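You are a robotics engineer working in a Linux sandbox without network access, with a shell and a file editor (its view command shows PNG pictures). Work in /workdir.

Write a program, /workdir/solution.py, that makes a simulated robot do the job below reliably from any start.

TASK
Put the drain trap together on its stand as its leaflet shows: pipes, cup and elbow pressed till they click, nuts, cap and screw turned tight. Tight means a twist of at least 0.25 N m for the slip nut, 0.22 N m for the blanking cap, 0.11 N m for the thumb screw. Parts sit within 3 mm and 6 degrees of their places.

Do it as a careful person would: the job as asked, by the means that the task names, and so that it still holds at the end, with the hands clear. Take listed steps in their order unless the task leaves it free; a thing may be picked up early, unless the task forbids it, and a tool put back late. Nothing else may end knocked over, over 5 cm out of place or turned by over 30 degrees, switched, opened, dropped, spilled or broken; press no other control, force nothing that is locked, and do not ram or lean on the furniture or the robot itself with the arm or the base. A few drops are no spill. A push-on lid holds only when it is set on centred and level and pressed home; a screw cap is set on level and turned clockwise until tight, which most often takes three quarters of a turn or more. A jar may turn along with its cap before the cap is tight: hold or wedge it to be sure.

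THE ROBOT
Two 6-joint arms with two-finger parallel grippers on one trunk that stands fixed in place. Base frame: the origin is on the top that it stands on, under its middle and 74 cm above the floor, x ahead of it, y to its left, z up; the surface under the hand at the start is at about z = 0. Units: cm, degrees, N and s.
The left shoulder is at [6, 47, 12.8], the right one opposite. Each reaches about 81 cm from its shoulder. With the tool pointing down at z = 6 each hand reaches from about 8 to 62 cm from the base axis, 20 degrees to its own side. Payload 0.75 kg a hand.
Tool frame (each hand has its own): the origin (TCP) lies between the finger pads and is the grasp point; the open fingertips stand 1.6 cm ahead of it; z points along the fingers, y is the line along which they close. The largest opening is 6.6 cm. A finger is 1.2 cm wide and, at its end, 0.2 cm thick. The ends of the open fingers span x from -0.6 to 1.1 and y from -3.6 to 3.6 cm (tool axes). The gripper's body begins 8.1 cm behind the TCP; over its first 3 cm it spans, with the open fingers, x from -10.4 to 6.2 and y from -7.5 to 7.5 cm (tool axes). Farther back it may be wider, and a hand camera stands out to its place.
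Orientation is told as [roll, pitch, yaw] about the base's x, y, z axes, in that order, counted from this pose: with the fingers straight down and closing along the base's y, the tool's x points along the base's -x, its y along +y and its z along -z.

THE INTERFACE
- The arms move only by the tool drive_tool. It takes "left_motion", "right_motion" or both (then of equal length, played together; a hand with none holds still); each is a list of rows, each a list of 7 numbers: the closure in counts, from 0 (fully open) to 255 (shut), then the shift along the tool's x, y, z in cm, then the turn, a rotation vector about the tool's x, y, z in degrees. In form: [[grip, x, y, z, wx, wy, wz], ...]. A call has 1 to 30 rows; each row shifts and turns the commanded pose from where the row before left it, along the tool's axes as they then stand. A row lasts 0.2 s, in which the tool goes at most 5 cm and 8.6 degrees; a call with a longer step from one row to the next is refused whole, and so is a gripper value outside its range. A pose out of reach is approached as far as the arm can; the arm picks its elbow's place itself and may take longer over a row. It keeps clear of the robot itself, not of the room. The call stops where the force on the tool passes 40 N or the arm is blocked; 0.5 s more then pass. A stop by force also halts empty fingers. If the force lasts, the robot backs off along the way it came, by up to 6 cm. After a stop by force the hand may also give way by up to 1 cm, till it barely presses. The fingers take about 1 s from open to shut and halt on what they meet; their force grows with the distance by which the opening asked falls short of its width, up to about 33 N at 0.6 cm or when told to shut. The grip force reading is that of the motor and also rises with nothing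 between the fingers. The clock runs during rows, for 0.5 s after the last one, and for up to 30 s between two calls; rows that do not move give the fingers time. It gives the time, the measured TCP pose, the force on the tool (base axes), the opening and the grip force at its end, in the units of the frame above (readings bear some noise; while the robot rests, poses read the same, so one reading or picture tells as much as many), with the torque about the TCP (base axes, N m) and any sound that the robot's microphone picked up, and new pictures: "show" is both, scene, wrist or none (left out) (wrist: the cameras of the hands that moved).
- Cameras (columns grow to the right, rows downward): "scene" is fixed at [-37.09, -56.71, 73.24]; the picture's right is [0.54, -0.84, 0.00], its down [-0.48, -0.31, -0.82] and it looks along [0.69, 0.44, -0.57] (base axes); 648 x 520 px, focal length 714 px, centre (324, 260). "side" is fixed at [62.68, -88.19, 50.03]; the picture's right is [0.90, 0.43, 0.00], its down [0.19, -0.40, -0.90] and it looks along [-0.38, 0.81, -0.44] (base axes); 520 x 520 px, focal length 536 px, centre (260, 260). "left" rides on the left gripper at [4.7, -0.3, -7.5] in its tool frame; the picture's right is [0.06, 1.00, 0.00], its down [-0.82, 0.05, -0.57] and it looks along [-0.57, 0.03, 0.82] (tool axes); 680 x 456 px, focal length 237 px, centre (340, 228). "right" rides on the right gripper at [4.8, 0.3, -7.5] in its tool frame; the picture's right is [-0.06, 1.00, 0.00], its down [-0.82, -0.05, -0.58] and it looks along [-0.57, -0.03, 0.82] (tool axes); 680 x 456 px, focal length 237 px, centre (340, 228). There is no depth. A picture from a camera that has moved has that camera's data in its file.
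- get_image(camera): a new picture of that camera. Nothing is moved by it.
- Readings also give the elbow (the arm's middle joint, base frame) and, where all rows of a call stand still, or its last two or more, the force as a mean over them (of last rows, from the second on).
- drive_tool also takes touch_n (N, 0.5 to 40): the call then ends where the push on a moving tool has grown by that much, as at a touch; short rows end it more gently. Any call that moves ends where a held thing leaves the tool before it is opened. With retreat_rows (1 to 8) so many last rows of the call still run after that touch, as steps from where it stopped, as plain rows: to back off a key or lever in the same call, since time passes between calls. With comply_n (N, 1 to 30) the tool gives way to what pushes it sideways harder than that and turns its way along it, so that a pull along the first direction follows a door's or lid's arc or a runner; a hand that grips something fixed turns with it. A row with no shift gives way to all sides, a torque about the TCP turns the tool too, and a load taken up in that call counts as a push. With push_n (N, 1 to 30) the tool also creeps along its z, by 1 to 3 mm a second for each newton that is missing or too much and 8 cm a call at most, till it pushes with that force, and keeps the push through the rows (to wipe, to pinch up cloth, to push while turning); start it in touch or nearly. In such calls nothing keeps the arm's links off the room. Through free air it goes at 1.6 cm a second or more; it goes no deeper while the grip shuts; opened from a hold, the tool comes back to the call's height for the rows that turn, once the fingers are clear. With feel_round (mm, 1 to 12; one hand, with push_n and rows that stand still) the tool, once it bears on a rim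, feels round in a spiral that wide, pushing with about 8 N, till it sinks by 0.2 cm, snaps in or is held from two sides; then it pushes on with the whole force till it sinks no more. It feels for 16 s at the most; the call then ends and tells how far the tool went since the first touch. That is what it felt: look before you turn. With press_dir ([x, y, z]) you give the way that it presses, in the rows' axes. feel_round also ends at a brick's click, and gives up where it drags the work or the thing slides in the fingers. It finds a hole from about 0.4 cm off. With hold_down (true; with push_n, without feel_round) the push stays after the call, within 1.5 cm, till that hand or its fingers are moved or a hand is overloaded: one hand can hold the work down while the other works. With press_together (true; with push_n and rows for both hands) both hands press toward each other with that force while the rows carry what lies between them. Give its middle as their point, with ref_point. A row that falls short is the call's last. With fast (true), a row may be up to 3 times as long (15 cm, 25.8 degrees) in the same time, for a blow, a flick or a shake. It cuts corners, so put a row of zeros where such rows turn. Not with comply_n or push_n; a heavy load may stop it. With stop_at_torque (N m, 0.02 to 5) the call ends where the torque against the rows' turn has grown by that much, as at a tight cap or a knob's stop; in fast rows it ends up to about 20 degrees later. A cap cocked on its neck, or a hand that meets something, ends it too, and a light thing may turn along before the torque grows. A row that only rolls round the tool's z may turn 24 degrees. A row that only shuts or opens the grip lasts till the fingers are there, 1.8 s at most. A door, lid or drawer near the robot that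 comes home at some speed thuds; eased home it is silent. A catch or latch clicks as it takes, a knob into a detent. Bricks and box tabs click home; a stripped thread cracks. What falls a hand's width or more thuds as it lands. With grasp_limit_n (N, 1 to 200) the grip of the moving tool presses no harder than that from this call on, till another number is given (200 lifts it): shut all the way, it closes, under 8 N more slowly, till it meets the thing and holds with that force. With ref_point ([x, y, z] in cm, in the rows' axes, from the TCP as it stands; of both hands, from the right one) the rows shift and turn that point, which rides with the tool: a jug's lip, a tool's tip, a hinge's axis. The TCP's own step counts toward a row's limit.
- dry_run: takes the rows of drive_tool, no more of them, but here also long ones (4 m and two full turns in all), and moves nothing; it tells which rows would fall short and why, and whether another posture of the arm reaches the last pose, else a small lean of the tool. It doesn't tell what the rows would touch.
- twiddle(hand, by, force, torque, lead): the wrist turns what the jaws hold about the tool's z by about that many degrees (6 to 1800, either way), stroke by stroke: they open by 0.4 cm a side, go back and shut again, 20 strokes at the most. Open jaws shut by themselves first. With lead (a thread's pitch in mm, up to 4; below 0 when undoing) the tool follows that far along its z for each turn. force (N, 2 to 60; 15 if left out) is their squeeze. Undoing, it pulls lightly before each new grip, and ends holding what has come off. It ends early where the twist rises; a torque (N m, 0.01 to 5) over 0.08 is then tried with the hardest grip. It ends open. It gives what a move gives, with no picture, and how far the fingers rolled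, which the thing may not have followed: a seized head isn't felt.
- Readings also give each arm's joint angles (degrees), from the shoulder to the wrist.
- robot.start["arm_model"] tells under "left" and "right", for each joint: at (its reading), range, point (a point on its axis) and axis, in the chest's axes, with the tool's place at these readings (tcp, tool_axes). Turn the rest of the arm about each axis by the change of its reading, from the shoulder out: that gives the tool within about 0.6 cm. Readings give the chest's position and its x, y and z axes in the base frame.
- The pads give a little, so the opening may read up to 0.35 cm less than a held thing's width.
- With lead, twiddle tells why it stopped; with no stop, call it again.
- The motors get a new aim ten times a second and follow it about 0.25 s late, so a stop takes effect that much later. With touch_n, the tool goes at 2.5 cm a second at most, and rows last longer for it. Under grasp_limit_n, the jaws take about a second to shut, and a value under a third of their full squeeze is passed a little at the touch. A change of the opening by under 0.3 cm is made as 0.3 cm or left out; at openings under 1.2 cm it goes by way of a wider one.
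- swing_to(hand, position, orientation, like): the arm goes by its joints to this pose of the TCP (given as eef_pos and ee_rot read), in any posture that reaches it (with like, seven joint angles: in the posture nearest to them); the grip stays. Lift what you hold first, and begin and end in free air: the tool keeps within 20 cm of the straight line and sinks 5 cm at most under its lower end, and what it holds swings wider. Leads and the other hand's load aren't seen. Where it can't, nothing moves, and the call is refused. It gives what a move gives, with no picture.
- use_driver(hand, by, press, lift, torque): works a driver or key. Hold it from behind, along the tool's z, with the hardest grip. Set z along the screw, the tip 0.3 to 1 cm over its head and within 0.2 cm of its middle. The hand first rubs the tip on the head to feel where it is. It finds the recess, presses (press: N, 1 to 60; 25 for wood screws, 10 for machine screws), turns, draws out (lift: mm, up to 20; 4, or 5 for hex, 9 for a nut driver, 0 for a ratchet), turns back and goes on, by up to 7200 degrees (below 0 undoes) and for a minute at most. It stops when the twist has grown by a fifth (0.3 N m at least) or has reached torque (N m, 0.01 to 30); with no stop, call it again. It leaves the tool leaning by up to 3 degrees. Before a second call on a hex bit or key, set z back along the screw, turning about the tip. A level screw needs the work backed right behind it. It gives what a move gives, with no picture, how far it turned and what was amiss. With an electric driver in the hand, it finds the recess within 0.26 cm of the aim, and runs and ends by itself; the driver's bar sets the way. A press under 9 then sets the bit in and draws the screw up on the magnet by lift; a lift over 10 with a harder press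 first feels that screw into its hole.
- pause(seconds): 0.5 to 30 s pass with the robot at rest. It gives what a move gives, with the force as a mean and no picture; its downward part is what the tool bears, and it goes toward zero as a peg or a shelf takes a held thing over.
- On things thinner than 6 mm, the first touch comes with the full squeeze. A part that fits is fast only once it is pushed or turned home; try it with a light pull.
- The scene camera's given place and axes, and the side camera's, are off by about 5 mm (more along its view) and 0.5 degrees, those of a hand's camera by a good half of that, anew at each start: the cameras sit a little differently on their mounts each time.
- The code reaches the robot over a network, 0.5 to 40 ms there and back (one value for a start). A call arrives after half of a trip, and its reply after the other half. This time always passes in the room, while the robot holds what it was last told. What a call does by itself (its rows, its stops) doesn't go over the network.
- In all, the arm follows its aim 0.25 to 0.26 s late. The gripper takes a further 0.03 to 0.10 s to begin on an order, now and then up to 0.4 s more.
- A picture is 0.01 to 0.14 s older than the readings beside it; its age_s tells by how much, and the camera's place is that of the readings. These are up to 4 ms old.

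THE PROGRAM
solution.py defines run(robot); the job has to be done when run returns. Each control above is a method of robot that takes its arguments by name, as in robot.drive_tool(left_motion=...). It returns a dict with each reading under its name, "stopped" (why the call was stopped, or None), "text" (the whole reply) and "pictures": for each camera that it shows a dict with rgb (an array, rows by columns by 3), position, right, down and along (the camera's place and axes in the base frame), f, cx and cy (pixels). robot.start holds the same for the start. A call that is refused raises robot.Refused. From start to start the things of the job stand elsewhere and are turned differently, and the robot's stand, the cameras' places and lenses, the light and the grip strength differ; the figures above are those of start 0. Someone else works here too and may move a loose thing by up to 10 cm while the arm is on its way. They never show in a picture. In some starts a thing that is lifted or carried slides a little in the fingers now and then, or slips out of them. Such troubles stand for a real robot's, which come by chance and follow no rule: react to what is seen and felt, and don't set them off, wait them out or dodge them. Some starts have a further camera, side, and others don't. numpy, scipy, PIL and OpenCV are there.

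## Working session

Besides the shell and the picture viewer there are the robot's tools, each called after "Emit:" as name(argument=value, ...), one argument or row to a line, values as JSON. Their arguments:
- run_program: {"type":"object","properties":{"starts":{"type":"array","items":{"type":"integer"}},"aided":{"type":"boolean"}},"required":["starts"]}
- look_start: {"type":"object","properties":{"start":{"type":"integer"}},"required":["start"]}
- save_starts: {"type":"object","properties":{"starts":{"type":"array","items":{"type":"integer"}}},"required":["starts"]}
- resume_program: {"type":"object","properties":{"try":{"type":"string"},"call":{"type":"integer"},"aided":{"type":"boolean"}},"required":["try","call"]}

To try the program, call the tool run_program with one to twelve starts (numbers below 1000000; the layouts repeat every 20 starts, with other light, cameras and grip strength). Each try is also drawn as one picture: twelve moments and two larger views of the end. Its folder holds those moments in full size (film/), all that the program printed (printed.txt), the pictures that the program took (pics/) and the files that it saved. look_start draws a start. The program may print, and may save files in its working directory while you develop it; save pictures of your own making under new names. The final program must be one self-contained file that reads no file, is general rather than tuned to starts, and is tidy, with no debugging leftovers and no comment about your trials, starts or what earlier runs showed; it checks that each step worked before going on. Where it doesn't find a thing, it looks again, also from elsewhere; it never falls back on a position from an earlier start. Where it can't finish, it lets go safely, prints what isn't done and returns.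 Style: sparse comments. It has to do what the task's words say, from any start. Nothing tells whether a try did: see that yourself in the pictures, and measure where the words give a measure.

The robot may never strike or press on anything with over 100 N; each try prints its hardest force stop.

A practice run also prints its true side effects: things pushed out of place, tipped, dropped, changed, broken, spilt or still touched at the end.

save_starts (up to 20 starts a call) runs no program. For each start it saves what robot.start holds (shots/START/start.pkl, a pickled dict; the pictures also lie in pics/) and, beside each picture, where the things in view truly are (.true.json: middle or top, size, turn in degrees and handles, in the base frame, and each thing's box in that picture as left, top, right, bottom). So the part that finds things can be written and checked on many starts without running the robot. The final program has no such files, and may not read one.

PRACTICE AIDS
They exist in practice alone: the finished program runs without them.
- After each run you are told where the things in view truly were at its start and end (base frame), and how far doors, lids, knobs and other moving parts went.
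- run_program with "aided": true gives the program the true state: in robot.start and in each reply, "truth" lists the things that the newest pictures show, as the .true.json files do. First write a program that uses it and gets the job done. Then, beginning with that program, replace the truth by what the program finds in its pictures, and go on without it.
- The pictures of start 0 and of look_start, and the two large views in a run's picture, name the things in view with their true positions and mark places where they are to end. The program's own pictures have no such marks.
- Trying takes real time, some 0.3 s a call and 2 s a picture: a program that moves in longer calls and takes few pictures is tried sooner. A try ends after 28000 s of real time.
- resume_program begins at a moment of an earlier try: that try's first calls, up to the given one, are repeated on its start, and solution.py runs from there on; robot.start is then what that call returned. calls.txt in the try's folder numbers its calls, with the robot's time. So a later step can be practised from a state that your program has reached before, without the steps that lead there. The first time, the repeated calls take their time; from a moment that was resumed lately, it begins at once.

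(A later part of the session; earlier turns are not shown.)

Emit:
run_program(
  starts=[0,2,3,5,7,10,13,14,15,16,17,18],
  aided=true,
)

```text
start 0: the program ran to its end; ended at 2200 s after 1468 calls; force stops 0; side effects: tp screw is still touched; picture: runs/038_start0/film.png
truly, at the start (base frame, cm): pipe seal middle [23.8, 22.5, 2.1], turned -90.0 degrees; pipe seal middle [23.8, -33.5, 2.1], turned -90.0 degrees; branch washer middle [23.8, -25.5, 2.0], turned -90.0 degrees; waste gasket middle [23.8, 14.5, 2.0], turned -90.0 degrees; waste flange middle [32.3, 14.5, 1.7], turned -90.0 degrees; strainer dome middle [48.9, -24.4, 1.4], turned -94.0 degrees; long pipe middle [35.7, -2.6, 2.5], turned -34.0 degrees; short pipe middle [41.0, -20.2, 2.4], turned 111.0 degrees; slip nut middle [26.9, 29.7, 1.6], turned -83.0 degrees; slip nut middle [37.6, -43.5, 1.0], turned 170.0 degrees; outlet elbow middle [36.3, -31.3, 2.6], turned 111.0 degrees; blanking cap middle [47.3, 0.3, 1.0], turned 134.0 degrees; waste cup middle [51.1, 24.2, 3.2], turned -47.0 degrees; thumb screw middle [41.5, 5.9, 1.8], turned 85.0 degrees; trap stand middle [27.3, -5.5, 5.9], turned -90.0 degrees; trap parts board middle [32.3, -5.5, 1.1], turned -90.0 degrees
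truly, at the end (base frame, cm): pipe seal middle [27.3, -4.4, 11.2], turned -14.0 degrees; pipe seal middle [27.3, -12.9, 11.2], turned -172.0 degrees; branch washer middle [27.3, 3.0, 9.6], turned -91.0 degrees; waste gasket middle [27.1, -4.7, 20.3], turned 110.0 degrees; waste flange middle [27.1, -4.6, 19.9], turned 14.0 degrees; strainer dome middle [48.9, -24.4, 1.4], turned -94.0 degrees; long pipe middle [27.3, -4.5, 13.1], turned 6.0 degrees; short pipe middle [27.3, -12.9, 12.0], turned -45.0 degrees; slip nut middle [27.3, -4.4, 10.9], turned 54.0 degrees; slip nut middle [27.3, -12.9, 10.9], turned 50.0 degrees; outlet elbow middle [27.3, -13.7, 16.2], turned -90.0 degrees; blanking cap middle [27.3, 3.1, 9.4], turned 103.0 degrees; waste cup middle [27.2, -4.6, 18.2], turned 95.0 degrees; thumb screw middle [27.1, -4.7, 20.4], turned -10.0 degrees; trap stand middle [27.3, -5.4, 5.9], turned -90.0 degrees; trap parts board middle [32.3, -5.5, 1.1], turned -90.0 degrees
Trouble: the slip nut does not go in.
Trouble: there is no free spot for the thumb screw.
Trouble: the thumb screw does not come down tight.
Trouble: the thumb screw has slipped out of the fingers.
Trouble: the thumb screw has slipped out of the fingers.
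TIMEOUT; open: ['thumb screw', 'strainer dome']

start 2: the program ran to its end; ended at 2203 s after 1201 calls; force stops 0; side effects: none; picture: runs/038_start2/film.png
truly, at the start (base frame, cm): pipe seal middle [28.8, 22.5, 2.1], turned -90.0 degrees; pipe seal middle [28.8, -33.5, 2.1], turned -90.0 degrees; branch washer middle [28.8, -25.5, 2.0], turned -90.0 degrees; waste gasket middle [28.8, 14.5, 2.0], turned -90.0 degrees; waste flange middle [44.7, 7.5, 1.7], turned 83.0 degrees; strainer dome middle [47.5, -19.9, 2.8], turned 32.0 degrees; long pipe middle [51.9, 9.9, 2.1], turned 0.0 degrees; short pipe middle [49.0, -27.2, 2.4], turned -11.0 degrees; slip nut middle [42.4, 29.6, 1.6], turned -178.0 degrees; slip nut middle [35.9, -44.5, 1.0], turned 10.0 degrees; outlet elbow middle [44.4, -34.1, 2.6], turned 21.0 degrees; blanking cap middle [52.0, -3.3, 1.4], turned -158.0 degrees; waste cup middle [37.7, 16.0, 3.0], turned 167.0 degrees; thumb screw middle [40.2, -4.2, 1.8], turned -163.0 degrees; trap stand middle [32.3, -5.5, 5.9], turned -90.0 degrees; trap parts board middle [37.3, -5.5, 1.1], turned -90.0 degrees
truly, at the end (base frame, cm): pipe seal middle [28.8, 22.5, 2.1], turned -90.0 degrees; pipe seal middle [28.8, -33.5, 2.1], turned -90.0 degrees; branch washer middle [32.7, 2.7, 9.6], turned -137.0 degrees; waste gasket middle [28.8, 14.5, 2.0], turned -90.0 degrees; waste flange middle [44.7, 7.5, 1.7], turned 83.0 degrees; strainer dome middle [47.5, -19.9, 2.8], turned 32.0 degrees; long pipe middle [33.1, -4.8, 13.0], turned 77.0 degrees; short pipe middle [33.5, -13.3, 12.0], turned 18.0 degrees; slip nut middle [42.4, 29.6, 1.6], turned -178.0 degrees; slip nut middle [35.9, -44.5, 1.0], turned 10.0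 degrees; outlet elbow middle [44.4, -34.1, 2.6], turned 21.0 degrees; blanking cap middle [21.9, -4.5, 1.8], turned -89.0 degrees; waste cup middle [37.7, 16.0, 3.0], turned 167.0 degrees; thumb screw middle [39.9, -4.1, 1.8], turned 148.0 degrees; trap parts board middle [37.3, -5.5, 1.1], turned -90.0 degrees; trap stand middle [33.1, -5.8, 5.9], turned -87.0 degrees
Trouble: the hand is held off the long pipe.
Trouble: the short pipe does not lie as it did.
Trouble: the short pipe does not sit in its place.
Trouble: the short pipe does not lie as it did.
Trouble: the short pipe does not lie as it did.
Trouble: the blanking cap does not lie as it did.
Trouble: the blanking cap does not sit in its place.
Trouble: the blanking cap does not go in.
Trouble: the blanking cap does not go in.
Trouble: the blanking cap does not come down tight.
TIMEOUT; open: ['blanking cap', 'pipe seal', 'pipe seal', 'slip nut', 'slip nut', 'waste cup', 'outlet elbow', 'waste gasket', 'waste flange', 'thumb screw', 'strainer dome']

start 3: the program ran to its end; ended at 2200 s after 1477 calls; force stops 0; side effects: tp screw is still touched; picture: runs/038_start3/film.png
truly, at the start (base frame, cm): pipe seal middle [28.8, 22.5, 2.1], turned -90.0 degrees; pipe seal middle [28.8, -33.5, 2.1], turned -90.0 degrees; branch washer middle [28.8, -25.5, 2.0], turned -90.0 degrees; waste gasket middle [28.8, 14.5, 2.0], turned -90.0 degrees; waste flange middle [52.2, -1.9, 1.2], turned 18.0 degrees; strainer dome middle [49.1, 5.2, 2.8], turned -95.0 degrees; long pipe middle [53.4, 11.2, 1.6], turned 16.0 degrees; short pipe middle [43.6, -9.3, 2.4], turned 176.0 degrees; slip nut middle [51.1, 23.1, 1.7], turned 142.0 degrees; slip nut middle [35.7, -35.3, 1.9], turned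 -51.0 degrees; outlet elbow middle [46.3, -37.4, 2.6], turned 86.0 degrees; blanking cap middle [34.7, -26.2, 1.9], turned 29.0 degrees; waste cup middle [35.1, 34.8, 2.1], turned 153.0 degrees; thumb screw middle [54.0, -13.0, 0.9], turned 103.0 degrees; trap stand middle [32.3, -5.5, 5.9], turned -90.0 degrees; trap parts board middle [37.3, -5.5, 1.1], turned -90.0 degrees
truly, at the end (base frame, cm): pipe seal middle [32.2, -4.5, 11.2], turned -21.0 degrees; pipe seal middle [32.2, -12.9, 11.2], turned 180.0 degrees; branch washer middle [32.3, 3.1, 9.6], turned 73.0 degrees; waste gasket middle [32.2, -4.6, 20.2], turned -5.0 degrees; waste flange middle [32.1, -4.6, 19.9], turned -110.0 degrees; strainer dome middle [49.1, 5.2, 2.8], turned -95.0 degrees; long pipe middle [32.2, -4.5, 13.1], turned 143.0 degrees; short pipe middle [32.1, -13.0, 12.0], turned 120.0 degrees; slip nut middle [32.2, -4.4, 10.9], turned 49.0 degrees; slip nut middle [32.2, -12.9, 10.9], turned 157.0 degrees; outlet elbow middle [32.1, -13.7, 16.2], turned -90.0 degrees; blanking cap middle [32.3, 3.1, 9.4], turned -113.0 degrees; waste cup middle [32.1, -4.5, 18.2], turned -91.0 degrees; thumb screw middle [32.1, -4.6, 20.4], turned -14.0 degrees; trap stand middle [32.2, -5.4, 5.9], turned -90.0 degrees; trap parts board middle [37.3, -5.5, 1.1], turned -90.0 degrees
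Trouble: the slip nut does not go in.
Trouble: the outlet elbow does not lie as it did.
Trouble: the fingers missed the waste gasket.
Trouble: the waste flange has slipped out of the fingers.
Trouble: the thumb screw does not come down tight.
TIMEOUT; open: ['thumb screw', 'strainer dome']

start 5: the program ran to its end; ended at 2200 s after 1491 calls; force stops 1, the hardest at 40 N; side effects: tp screw is still touched; tp flange is still touched; picture: runs/038_start5/film.png
truly, at the start (base frame, cm): pipe seal middle [28.8, 27.5, 2.1], turned -90.0 degrees; pipe seal middle [28.8, -28.5, 2.1], turned -90.0 degrees; branch washer middle [28.8, -20.5, 2.0], turned -90.0 degrees; waste gasket middle [28.8, 19.5, 2.0], turned -90.0 degrees; waste flange middle [51.1, -4.9, 1.4], turned 178.0 degrees; strainer dome middle [53.8, -17.0, 1.9], turned 14.0 degrees; long pipe middle [35.4, 18.8, 2.4], turned 165.0 degrees; short pipe middle [44.6, -14.3, 2.4], turned -101.0 degrees; slip nut middle [42.7, 29.9, 1.9], turned 100.0 degrees; slip nut middle [37.3, -28.5, 1.9], turned -90.0 degrees; outlet elbow middle [49.0, -34.4, 2.5], turned -114.0 degrees; blanking cap middle [47.8, -20.7, 1.9], turned 140.0 degrees; waste cup middle [53.5, 31.8, 2.3], turned -179.0 degrees; thumb screw middle [53.9, 3.4, 0.9], turned 166.0 degrees; trap stand middle [32.3, -0.5, 5.9], turned -90.0 degrees; trap parts board middle [37.3, -0.5, 1.1], turned -90.0 degrees
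truly, at the end (base frame, cm): pipe seal middle [32.0, 0.4, 11.2], turned 84.0 degrees; pipe seal middle [32.0, -8.1, 11.2], turned 149.0 degrees; branch washer middle [32.0, 7.9, 9.6], turned 28.0 degrees; waste gasket middle [31.6, 0.9, 20.3], turned 133.0 degrees; waste flange middle [31.7, 0.8, 20.0], turned 154.0 degrees; strainer dome middle [53.8, -17.0, 1.9], turned 14.0 degrees; long pipe middle [31.9, 0.5, 13.1], turned -2.0 degrees; short pipe middle [32.0, -8.1, 12.0], turned -16.0 degrees; slip nut middle [32.0, 0.4, 10.9], turned 163.0 degrees; slip nut middle [31.9, -8.1, 10.9], turned 158.0 degrees; outlet elbow middle [32.0, -8.8, 16.2], turned -90.0 degrees; blanking cap middle [32.0, 7.9, 9.4], turned 131.0 degrees; waste cup middle [31.7, 0.8, 18.2], turned 151.0 degrees; thumb screw middle [31.6, 0.9, 20.4], turned -71.0 degrees; trap stand middle [32.0, -0.6, 5.9], turned -90.0 degrees; trap parts board middle [37.2, -0.5, 1.1], turned -90.0 degrees
Trouble: the waste gasket does not go in.
Trouble: the thumb screw does not come down tight.
Trouble: the thumb screw does not come down tight.
Trouble: the thumb screw does not come down tight.
TIMEOUT; open: ['thumb screw', 'strainer dome']

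start 7: the program ran to its end; ended at 2200 s after 1554 calls; force stops 0; side effects: none; picture: runs/038_start7/film.png
truly, at the start (base frame, cm): pipe seal middle [28.8, 22.5, 2.1], turned -90.0 degrees; pipe seal middle [28.8, -33.5, 2.1], turned -90.0 degrees; branch washer middle [28.8, -25.5, 2.0], turned -90.0 degrees; waste gasket middle [28.8, 14.5, 2.0], turned -90.0 degrees; waste flange middle [43.3, -4.4, 1.7], turned -171.0 degrees; strainer dome middle [44.8, -18.3, 2.8], turned 19.0 degrees; long pipe middle [53.3, 6.4, 2.4], turned -180.0 degrees; short pipe middle [43.8, 4.1, 2.4], turned 128.0 degrees; slip nut middle [33.2, 31.7, 1.0], turned -68.0 degrees; slip nut middle [42.3, -34.3, 1.9], turned 93.0 degrees; outlet elbow middle [53.8, -34.3, 1.7], turned -81.0 degrees; blanking cap middle [53.2, -25.6, 1.0], turned -178.0 degrees; waste cup middle [48.1, 19.3, 3.0], turned -54.0 degrees; thumb screw middle [53.0, -10.6, 0.9], turned 35.0 degrees; trap stand middle [32.3, -5.5, 5.9], turned -90.0 degrees; trap parts board middle [37.3, -5.5, 1.1], turned -90.0 degrees
truly, at the end (base frame, cm): pipe seal middle [32.0, -4.3, 11.2], turned -11.0 degrees; pipe seal middle [32.0, -12.8, 11.2], turned 157.0 degrees; branch washer middle [32.0, 3.2, 9.6], turned 74.0 degrees; waste gasket middle [32.0, -4.3, 20.2], turned -82.0 degrees; waste flange middle [32.0, -4.3, 19.9], turned -90.0 degrees; strainer dome middle [44.8, -18.3, 2.8], turned 19.0 degrees; long pipe middle [32.0, -4.3, 13.1], turned -41.0 degrees; short pipe middle [32.0, -12.8, 12.0], turned -80.0 degrees; slip nut middle [32.0, -4.3, 10.9], turned 95.0 degrees; slip nut middle [32.0, -12.8, 10.9], turned -9.0 degrees; outlet elbow middle [32.0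, -13.5, 16.2], turned -90.0 degrees; blanking cap middle [32.0, 3.2, 9.4], turned -95.0 degrees; waste cup middle [32.0, -4.3, 18.2], turned 180.0 degrees; thumb screw middle [32.0, -4.3, 20.4], turned -74.0 degrees; trap stand middle [32.0, -5.3, 5.9], turned -90.0 degrees; trap parts board middle [37.2, -5.4, 1.1], turned -90.0 degrees
Trouble: the slip nut does not go in.
Trouble: the thumb screw does not come down tight.
Trouble: the thumb screw does not come down tight.
Trouble: the thumb screw does not come down tight.
Trouble: the thumb screw does not come down tight.
Trouble: the thumb screw does not come down tight.
Trouble: the thumb screw does not come down tight.
Trouble: the thumb screw does not come down tight.
TIMEOUT; open: ['thumb screw', 'strainer dome']

start 10: the program ran to its end; ended at 2202 s after 1079 calls; force stops 0; side effects: none; picture: runs/038_start10/film.png
truly, at the start (base frame, cm): pipe seal middle [28.8, 32.5, 2.1], turned -90.0 degrees; pipe seal middle [28.8, -23.5, 2.1], turned -90.0 degrees; branch washer middle [28.8, -15.5, 2.0], turned -90.0 degrees; waste gasket middle [28.8, 24.5, 2.0], turned -90.0 degrees; waste flange middle [37.3, 24.5, 1.7], turned -90.0 degrees; strainer dome middle [52.2, 9.2, 1.9], turned 101.0 degrees; long pipe middle [40.9, 8.8, 2.4], turned 153.0 degrees; short pipe middle [49.0, -9.5, 2.4], turned 56.0 degrees; slip nut middle [30.4, 45.3, 1.0], turned 117.0 degrees; slip nut middle [40.0, -33.6, 1.0], turned -137.0 degrees; outlet elbow middle [50.6, -32.3, 1.7], turned -46.0 degrees; blanking cap middle [51.0, -16.0, 1.6], turned -4.0 degrees; waste cup middle [45.7, 41.0, 2.3], turned -175.0 degrees; thumb screw middle [52.7, 24.7, 0.9], turned -109.0 degrees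; yellow t-shirt middle [36.9, -50.7, 3.7], its own corners (two of the hem, then the upper outer ends) [[37.3, -58.6, 0.6], [36.5, -51.4, 0.6], [46.7, -45.8, 0.6], [29.2, -56.2, 0.6]], the middle of its top edge [39.2, -42.3, 1.0], 21% lying open; washing basket middle [37.8, -51.0, 4.0], turned 0.0 degrees
truly, at the end (base frame, cm): pipe seal middle [28.8, 32.5, 2.1], turned -90.0 degrees; pipe seal middle [28.8, -23.5, 2.1], turned -90.0 degrees; branch washer middle [18.6, -2.1, 0.2], turned -32.0 degrees; waste gasket middle [28.8, 24.5, 2.0], turned -90.0 degrees; waste flange middle [37.3, 24.5, 1.7], turned -90.0 degrees; strainer dome middle [52.2, 9.2, 1.9], turned 101.0 degrees; long pipe middle [40.9, 8.8, 2.4], turned 153.0 degrees; short pipe middle [49.0, -9.5, 2.4], turned 56.0 degrees; slip nut middle [30.4, 45.3, 1.0], turned 117.0 degrees; slip nut middle [40.0, -33.6, 1.0], turned -137.0 degrees; outlet elbow middle [50.6, -32.3, 1.7], turned -46.0 degrees; blanking cap middle [51.0, -16.0, 1.6], turned -4.0 degrees; waste cup middle [45.7, 41.0, 2.3], turned -175.0 degrees; thumb screw middle [52.7, 24.7, 0.9], turned -109.0 degrees; tap leaflet middle [66.7, -40.2, 13.3], turned -90.0 degrees; yellow t-shirt middle [36.9, -50.7, 3.7], its own corners (two of the hem, then the upper outer ends) [[37.3, -58.6, 0.6], [36.5, -51.4, 0.6], [46.7, -45.8, 0.6], [29.2, -56.2, 0.6]], the middle of its top edge [39.2, -42.3, 1.0], 21% lying open
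Trouble: the branch washer has slipped out of the fingers.
Trouble: the branch washer is not to be found.
Trouble: the branch washer is not to be found.
Trouble: the branch washer is not to be found.
Trouble: the branch washer is not to be found.
Trouble: the branch washer is not to be found.
Trouble: the branch washer is not to be found.
Trouble: the branch washer is not to be found.
Trouble: the branch washer is not to be found.
TIMEOUT; open: ['branch washer', 'long pipe', 'short pipe', 'blanking cap', 'pipe seal', 'pipe seal', 'slip nut', 'slip nut', 'waste cup', 'outlet elbow', 'waste gasket', 'waste flange', 'thumb screw', 'strainer dome']

start 13: the program ran to its end; ended at 2203 s after 1380 calls; force stops 0; side effects: none; picture: runs/038_start13/film.png
truly, at the start (base frame, cm): pipe seal middle [28.8, 22.5, 2.1], turned -90.0 degrees; pipe seal middle [28.8, -33.5, 2.1], turned -90.0 degrees; branch washer middle [28.8, -25.5, 2.0], turned -90.0 degrees; waste gasket middle [28.8, 14.5, 2.0], turned -90.0 degrees; waste flange middle [50.9, 2.2, 1.4], turned 166.0 degrees; strainer dome middle [44.3, -3.2, 2.8], turned -92.0 degrees; long pipe middle [41.3, 3.1, 2.4], turned 152.0 degrees; short pipe middle [42.5, -9.4, 2.4], turned 139.0 degrees; slip nut middle [48.8, 17.4, 1.9], turned -2.0 degrees; slip nut middle [33.5, -41.0, 1.6], turned -30.0 degrees; outlet elbow middle [47.1, -36.2, 2.6], turned 8.0 degrees; blanking cap middle [51.4, -18.5, 1.5], turned 98.0 degrees; waste cup middle [36.8, 34.4, 2.1], turned 139.0 degrees; thumb screw middle [36.5, -24.2, 1.8], turned -171.0 degrees; trap stand middle [32.3, -5.5, 5.9], turned -90.0 degrees; trap parts board middle [37.3, -5.5, 1.1], turned -90.0 degrees
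truly, at the end (base frame, cm): pipe seal middle [31.8, -4.3, 11.2], turned 0.0 degrees; pipe seal middle [32.0, -12.8, 11.2], turned 136.0 degrees; branch washer middle [31.7, 3.1, 9.6], turned 106.0 degrees; waste gasket middle [31.7, -4.4, 20.2], turned 113.0 degrees; waste flange middle [31.8, -4.4, 19.9], turned 54.0 degrees; strainer dome middle [44.3, -3.2, 2.8], turned -92.0 degrees; long pipe middle [31.8, -4.4, 13.1], turned 14.0 degrees; short pipe middle [31.9, -12.9, 12.0], turned -74.0 degrees; slip nut middle [31.8, -4.4, 10.9], turned -22.0 degrees; slip nut middle [31.9, -12.9, 10.9], turned -149.0 degrees; outlet elbow middle [32.0, -13.6, 16.2], turned -89.0 degrees; blanking cap middle [31.7, 3.1, 9.4], turned -179.0 degrees; waste cup middle [31.8, -4.4, 18.2], turned -98.0 degrees; thumb screw middle [31.8, -4.4, 20.7], turned -162.0 degrees; trap stand middle [31.8, -5.4, 5.9], turned -89.0 degrees; trap parts board middle [37.2, -5.5, 1.1], turned -90.0 degrees
Trouble: the slip nut does not go in.
Trouble: the slip nut does not go in.
Trouble: the slip nut does not go in.
Trouble: the thumb screw does not come down tight.
Trouble: the thumb screw does not click home.
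Trouble: the thumb screw does not click home.
TIMEOUT; open: ['thumb screw', 'strainer dome']

start 14: the program ran to its end; ended at 2201 s after 1515 calls; force stops 0; side effects: none; picture: runs/038_start14/film.png
truly, at the start (base frame, cm): pipe seal middle [28.8, 22.5, 2.1], turned -90.0 degrees; pipe seal middle [28.8, -33.5, 2.1], turned -90.0 degrees; branch washer middle [28.8, -25.5, 2.0], turned -90.0 degrees; waste gasket middle [28.8, 14.5, 2.0], turned -90.0 degrees; waste flange middle [44.5, 5.2, 1.7], turned 6.0 degrees; strainer dome middle [52.7, -4.4, 1.9], turned -175.0 degrees; long pipe middle [53.1, 6.8, 2.1], turned 0.0 degrees; short pipe middle [43.7, -27.3, 2.4], turned 90.0 degrees; slip nut middle [35.1, 29.3, 1.7], turned 168.0 degrees; slip nut middle [39.8, -43.9, 1.0], turned 78.0 degrees; outlet elbow middle [51.1, -35.5, 2.3], turned 128.0 degrees; blanking cap middle [41.2, -8.9, 1.9], turned 30.0 degrees; waste cup middle [38.4, 37.8, 2.1], turned 75.0 degrees; thumb screw middle [50.3, -14.3, 1.8], turned 111.0 degrees; trap stand middle [32.3, -5.5, 5.9], turned -90.0 degrees; trap parts board middle [37.3, -5.5, 1.1], turned -90.0 degrees
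truly, at the end (base frame, cm): pipe seal middle [32.0, -4.4, 11.2], turned -20.0 degrees; branch washer middle [32.0, 3.1, 9.6], turned 74.0 degrees; waste gasket middle [32.0, -4.4, 20.2], turned 109.0 degrees; waste flange middle [32.0, -4.5, 19.9], turned 102.0 degrees; strainer dome middle [52.7, -4.4, 1.9], turned -175.0 degrees; long pipe middle [32.0, -4.4, 13.1], turned -167.0 degrees; short pipe middle [32.0, -12.9, 12.0], turned 0.0 degrees; slip nut middle [32.0, -4.4, 10.9], turned 11.0 degrees; slip nut middle [32.0, -12.9, 10.9], turned -90.0 degrees; outlet elbow middle [32.0, -13.7, 16.2], turned -90.0 degrees; blanking cap middle [32.0, 3.1, 9.4], turned -34.0 degrees; waste cup middle [32.0, -4.4, 18.2], turned 139.0 degrees; thumb screw middle [32.0, -4.4, 20.4], turned 73.0 degrees; trap stand middle [32.0, -5.4, 5.9], turned -90.0 degrees; trap parts board middle [37.2, -5.5, 1.1], turned -90.0 degrees; filter leaflet middle [66.7, -7.0, 13.3], turned -90.0 degrees
Trouble: the thumb screw does not come down tight.
Trouble: the thumb screw does not click home.
Trouble: the thumb screw does not come down tight.
Trouble: the thumb screw does not come down tight.
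Trouble: the thumb screw does not come down tight.
Trouble: the thumb screw does not come down tight.
Trouble: the thumb screw does not come down tight.
TIMEOUT; open: ['thumb screw', 'strainer dome']

start 15: the program ran to its end; ended at 2201 s after 1486 calls; force stops 0; side effects: none; picture: runs/038_start15/film.png
truly, at the start (base frame, cm): pipe seal middle [28.8, 22.5, 2.1], turned -90.0 degrees; pipe seal middle [28.8, -33.5, 2.1], turned -90.0 degrees; branch washer middle [28.8, -25.5, 2.0], turned -90.0 degrees; waste gasket middle [28.8, 14.5, 2.0], turned -90.0 degrees; waste flange middle [45.8, 3.6, 1.7], turned 67.0 degrees; strainer dome middle [53.6, 11.1, 1.5], turned 93.0 degrees; long pipe middle [46.0, -13.3, 2.4], turned 154.0 degrees; short pipe middle [52.8, -18.8, 1.6], turned -11.0 degrees; slip nut middle [32.8, 35.0, 1.0], turned -80.0 degrees; slip nut middle [46.1, -30.6, 1.9], turned 77.0 degrees; outlet elbow middle [42.3, -40.5, 2.3], turned -82.0 degrees; blanking cap middle [49.0, -5.5, 1.9], turned -81.0 degrees; waste cup middle [40.8, 16.9, 3.0], turned 162.0 degrees; thumb screw middle [50.3, -25.2, 1.8], turned 14.0 degrees; trap stand middle [32.3, -5.5, 5.9], turned -90.0 degrees; trap parts board middle [37.3, -5.5, 1.1], turned -90.0 degrees
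truly, at the end (base frame, cm): pipe seal middle [31.5, -4.7, 11.2], turned 1.0 degrees; branch washer middle [31.5, 2.8, 9.6], turned 74.0 degrees; waste gasket middle [31.5, -4.8, 20.2], turned -140.0 degrees; waste flange middle [31.5, -4.8, 19.9], turned -41.0 degrees; strainer dome middle [53.6, 11.1, 1.5], turned 93.0 degrees; long pipe middle [31.5, -4.7, 13.1], turned -13.0 degrees; short pipe middle [31.7, -13.2, 12.0], turned 43.0 degrees; slip nut middle [31.6, -4.7, 10.9], turned -22.0 degrees; slip nut middle [31.7, -13.2, 10.9], turned -153.0 degrees; outlet elbow middle [31.7, -14.0, 16.2], turned -89.0 degrees; blanking cap middle [31.5, 2.8, 9.4], turned -15.0 degrees; waste cup middle [31.5, -4.7, 18.2], turned -39.0 degrees; thumb screw middle [31.5, -4.7, 20.4], turned -160.0 degrees; trap stand middle [31.6, -5.7, 5.9], turned -89.0 degrees; trap parts board middle [37.1, -5.6, 1.1], turned -90.0 degrees; filter leaflet middle [66.7, -7.0, 13.3], turned -90.0 degrees
Trouble: the waste flange has slipped out of the fingers.
Trouble: the thumb screw does not come down tight.
Trouble: the thumb screw does not click home.
Trouble: the thumb screw does not click home.
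Trouble: the thumb screw does not come down tight.
TIMEOUT; open: ['thumb screw', 'strainer dome']

start 16: the program ran to its end; ended at 2204 s after 1370 calls; force stops 0; side effects: none; picture: runs/038_start16/film.png
truly, at the start (base frame, cm): pipe seal middle [28.8, 22.5, 2.1], turned -90.0 degrees; pipe seal middle [28.8, -33.5, 2.1], turned -90.0 degrees; branch washer middle [28.8, -25.5, 2.0], turned -90.0 degrees; waste gasket middle [28.8, 14.5, 2.0], turned -90.0 degrees; waste flange middle [52.0, 2.4, 1.2], turned -24.0 degrees; strainer dome middle [52.2, -8.7, 1.9], turned -15.0 degrees; long pipe middle [39.2, 12.8, 2.4], turned 178.0 degrees; short pipe middle [44.8, 3.4, 2.4], turned -157.0 degrees; slip nut middle [42.1, 30.3, 1.5], turned 93.0 degrees; slip nut middle [33.7, -40.2, 1.7], turned 1.0 degrees; outlet elbow middle [45.2, -35.2, 2.6], turned 85.0 degrees; blanking cap middle [48.0, -22.8, 1.9], turned -105.0 degrees; waste cup middle [32.2, 36.0, 2.1], turned -12.0 degrees; thumb screw middle [42.2, -16.3, 1.8], turned -169.0 degrees; yellow t-shirt middle [36.9, -60.7, 3.7], its own corners (two of the hem, then the upper outer ends) [[37.3, -68.6, 0.6], [36.5, -61.4, 0.6], [46.7, -55.8, 0.6], [29.2, -66.2, 0.6]], the middle of its top edge [39.2, -52.3, 1.0], 21% lying open; washing basket middle [37.8, -61.0, 4.0], turned 0.0 degrees
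truly, at the end (base frame, cm): pipe seal middle [31.9, -5.0, 11.2], turned -9.0 degrees; branch washer middle [31.9, 2.5, 9.6], turned 74.0 degrees; waste gasket middle [31.9, -4.8, 20.2], turned -141.0 degrees; waste flange middle [31.9, -4.9, 19.9], turned 153.0 degrees; strainer dome middle [52.2, -8.7, 1.9], turned -15.0 degrees; long pipe middle [31.9, -4.9, 13.1], turned -96.0 degrees; short pipe middle [31.9, -13.4, 12.0], turned 33.0 degrees; slip nut middle [31.9, -4.9, 10.9], turned 87.0 degrees; slip nut middle [31.9, -13.4, 10.9], turned -127.0 degrees; outlet elbow middle [31.9, -14.2, 16.2], turned -89.0 degrees; blanking cap middle [31.9, 2.6, 9.4], turned -10.0 degrees; waste cup middle [31.9, -4.9, 18.2], turned -105.0 degrees; thumb screw middle [31.9, -4.9, 20.7], turned 44.0 degrees; trap stand middle [31.9, -5.9, 5.9], turned -90.0 degrees; trap parts board middle [37.2, -5.6, 1.1], turned -90.0 degrees; filter leaflet middle [66.7, -7.0, 13.3], turned -90.0 degrees
Trouble: the slip nut does not go in.
Trouble: the slip nut does not go in.
Trouble: the slip nut does not lie as it did.
Trouble: the slip nut does not go in.
Trouble: the thumb screw does not come down tight.
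Trouble: the thumb screw does not click home.
Trouble: the thumb screw does not click home.
TIMEOUT; open: ['thumb screw', 'strainer dome']

start 17: the program ran to its end; ended at 2201 s after 1469 calls; force stops 0; side effects: none; picture: runs/038_start17/film.png
truly, at the start (base frame, cm): pipe seal middle [28.8, 22.5, 2.1], turned -90.0 degrees; pipe seal middle [28.8, -33.5, 2.1], turned -90.0 degrees; branch washer middle [28.8, -25.5, 2.0], turned -90.0 degrees; waste gasket middle [28.8, 14.5, 2.0], turned -90.0 degrees; waste flange middle [46.7, 10.5, 1.7], turned 112.0 degrees; strainer dome middle [47.8, -7.2, 2.8], turned -112.0 degrees; long pipe middle [53.3, -8.4, 2.2], turned 17.0 degrees; short pipe middle [42.6, 0.1, 2.4], turned 177.0 degrees; slip nut middle [32.7, 29.8, 1.6], turned -64.0 degrees; slip nut middle [37.3, -33.5, 1.9], turned -90.0 degrees; outlet elbow middle [40.7, -42.1, 1.7], turned 158.0 degrees; blanking cap middle [43.5, -26.3, 1.9], turned -14.0 degrees; waste cup middle [42.1, 22.2, 3.0], turned -113.0 degrees; thumb screw middle [55.6, -32.2, 0.9], turned 137.0 degrees; trap stand middle [32.3, -5.5, 5.9], turned -90.0 degrees; trap parts board middle [37.3, -5.5, 1.1], turned -90.0 degrees
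truly, at the end (base frame, cm): pipe seal middle [32.4, -4.4, 11.2], turned -13.0 degrees; pipe seal middle [32.4, -12.9, 11.2], turned 136.0 degrees; branch washer middle [32.4, 3.1, 9.6], turned 55.0 degrees; waste gasket middle [30.1, -6.1, 21.8], turned -97.0 degrees; waste flange middle [30.1, -6.1, 21.5], turned -87.0 degrees; strainer dome middle [47.8, -7.2, 2.8], turned -112.0 degrees; long pipe middle [31.7, -5.0, 15.0], turned 40.0 degrees; short pipe middle [32.4, -12.9, 12.0], turned -120.0 degrees; slip nut middle [32.4, -4.4, 10.9], turned 136.0 degrees; slip nut middle [32.4, -12.9, 10.9], turned 113.0 degrees; outlet elbow middle [32.4, -13.6, 16.2], turned -90.0 degrees; blanking cap middle [32.4, 3.1, 9.4], turned 161.0 degrees; waste cup middle [30.5, -5.8, 19.8], turned -51.0 degrees; thumb screw middle [30.0, -6.2, 22.0], turned 61.0 degrees; trap leaflet middle [66.7, 36.2, 13.3], turned -90.0 degrees; yellow t-shirt middle [36.9, -60.7, 3.7], its own corners (two of the hem, then the upper outer ends) [[37.3, -68.6, 0.6], [36.5, -61.4, 0.6], [46.7, -55.8, 0.6], [29.2, -66.2, 0.6]], the middle of its top edge [39.2, -52.3, 1.0], 21% lying open
Trouble: the slip nut does not go in.
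Trouble: the slip nut does not go in.
Trouble: the slip nut does not go in.
Trouble: the waste flange does not lie as it did.
Trouble: the thumb screw does not come down tight.
Trouble: the thumb screw does not come down tight.
TIMEOUT; open: ['thumb screw', 'strainer dome']

start 18: the program ran to its end; ended at 2201 s after 1541 calls; force stops 1, the hardest at 40 N; side effects: none; picture: runs/038_start18/film.png
truly, at the start (base frame, cm): pipe seal middle [28.8, 32.5, 2.1], turned -90.0 degrees; pipe seal middle [28.8, -23.5, 2.1], turned -90.0 degrees; branch washer middle [28.8, -15.5, 2.0], turned -90.0 degrees; waste gasket middle [28.8, 24.5, 2.0], turned -90.0 degrees; waste flange middle [43.6, 2.5, 1.7], turned 154.0 degrees; strainer dome middle [41.5, -5.1, 2.8], turned 123.0 degrees; long pipe middle [53.9, 12.5, 1.6], turned 30.0 degrees; short pipe middle [55.7, 0.9, 1.5], turned 1.0 degrees; slip nut middle [37.3, 32.5, 1.9], turned -90.0 degrees; slip nut middle [39.4, -31.7, 1.5], turned 160.0 degrees; outlet elbow middle [48.2, -26.6, 2.6], turned -136.0 degrees; blanking cap middle [40.6, -11.8, 1.9], turned 123.0 degrees; waste cup middle [49.9, 26.5, 3.0], turned -164.0 degrees; thumb screw middle [54.2, -5.3, 0.9], turned -127.0 degrees; yellow t-shirt middle [36.9, -50.7, 3.7], its own corners (two of the hem, then the upper outer ends) [[37.3, -58.6, 0.6], [36.5, -51.4, 0.6], [46.7, -45.8, 0.6], [29.2, -56.2, 0.6]], the middle of its top edge [39.2, -42.3, 1.0], 21% lying open; washing basket middle [37.8, -51.0, 4.0], turned 0.0 degrees
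truly, at the end (base frame, cm): pipe seal middle [31.8, 5.8, 11.2], turned 29.0 degrees; pipe seal middle [31.9, -2.8, 11.2], turned 102.0 degrees; branch washer middle [31.6, 13.2, 9.6], turned 45.0 degrees; waste gasket middle [31.8, 5.8, 20.1], turned 72.0 degrees; waste flange middle [31.8, 5.8, 19.8], turned 134.0 degrees; strainer dome middle [41.5, -5.1, 2.8], turned 122.0 degrees; long pipe middle [31.8, 5.8, 13.0], turned -98.0 degrees; short pipe middle [31.9, -2.8, 12.1], turned 100.0 degrees; slip nut middle [31.8, 5.8, 10.9], turned -44.0 degrees; slip nut middle [31.9, -2.7, 10.9], turned -8.0 degrees; outlet elbow middle [32.0, -3.5, 16.3], turned -79.0 degrees; blanking cap middle [31.7, 13.3, 9.4], turned -95.0 degrees; waste cup middle [31.8, 5.8, 18.0], turned -36.0 degrees; thumb screw middle [31.8, 5.8, 20.3], turned 178.0 degrees; trap stand middle [31.8, 4.8, 5.9], turned -89.0 degrees; trap parts board middle [37.2, 4.6, 1.1], turned -90.0 degrees
Trouble: the slip nut does not go in.
Trouble: the thumb screw does not come down tight.
Trouble: the thumb screw does not come down tight.
Trouble: the thumb screw does not come down tight.
Trouble: the thumb screw does not come down tight.
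Trouble: the thumb screw does not come down tight.
Trouble: the thumb screw does not come down tight.
Trouble: the thumb screw does not come down tight.
Trouble: the thumb screw does not come down tight.
TIMEOUT; open: ['thumb screw', 'strainer dome']
```

```bash
cd /workdir; ls runs | tail -15; wc -l src/*.py; cat dev/lg.sh; cat dev/x10.py
```

```text
035_start9
036_start1
037_start2
038_start0
038_start10
038_start13
038_start14
038_start15
038_start16
038_start17
038_start18
038_start2
038_start3
038_start5
038_start7
   113 src/a_geom.py
   176 src/b_shapes.py
   186 src/c_fit.py
    57 src/d_hand.py
    60 src/e_kin.py
   138 src/f_parts.py
   259 src/g_arm.py
   176 src/h_cell.py
   276 src/i_find.py
   157 src/j_plan.py
   170 src/k_handle.py
   318 src/l_fit.py
   132 src/m_job.py
  2218 total
#!/bin/bash
# lg.sh RUN [pattern]: short log
grep -v '^  File\|^    [ a-z~^]\|Traceback\|checkpoint \(held\|over\|put\)' /workdir/runs/$1/log.txt | grep "${2:-.}" | sed 's/ seat \[[^]]*\]//; s/  */ /g; s/\[ /[/g; s/drive_tool //; s/(the readings are from after the stop)//' | cut -c1-${3:-190}

@guarded
def run(robot):
    job=begin(robot,Job,None)
    try:
        job.find_stand();job.work()
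    except Trouble as t: print('STOPPED',t);note('STOPPED',str(t))
    job.stand_clear();note('END t',job.robot.t)
    if job.robot.truth: job.robot.get_image(camera='scene');[tell(job,p,'END') for p in job.parts]
```

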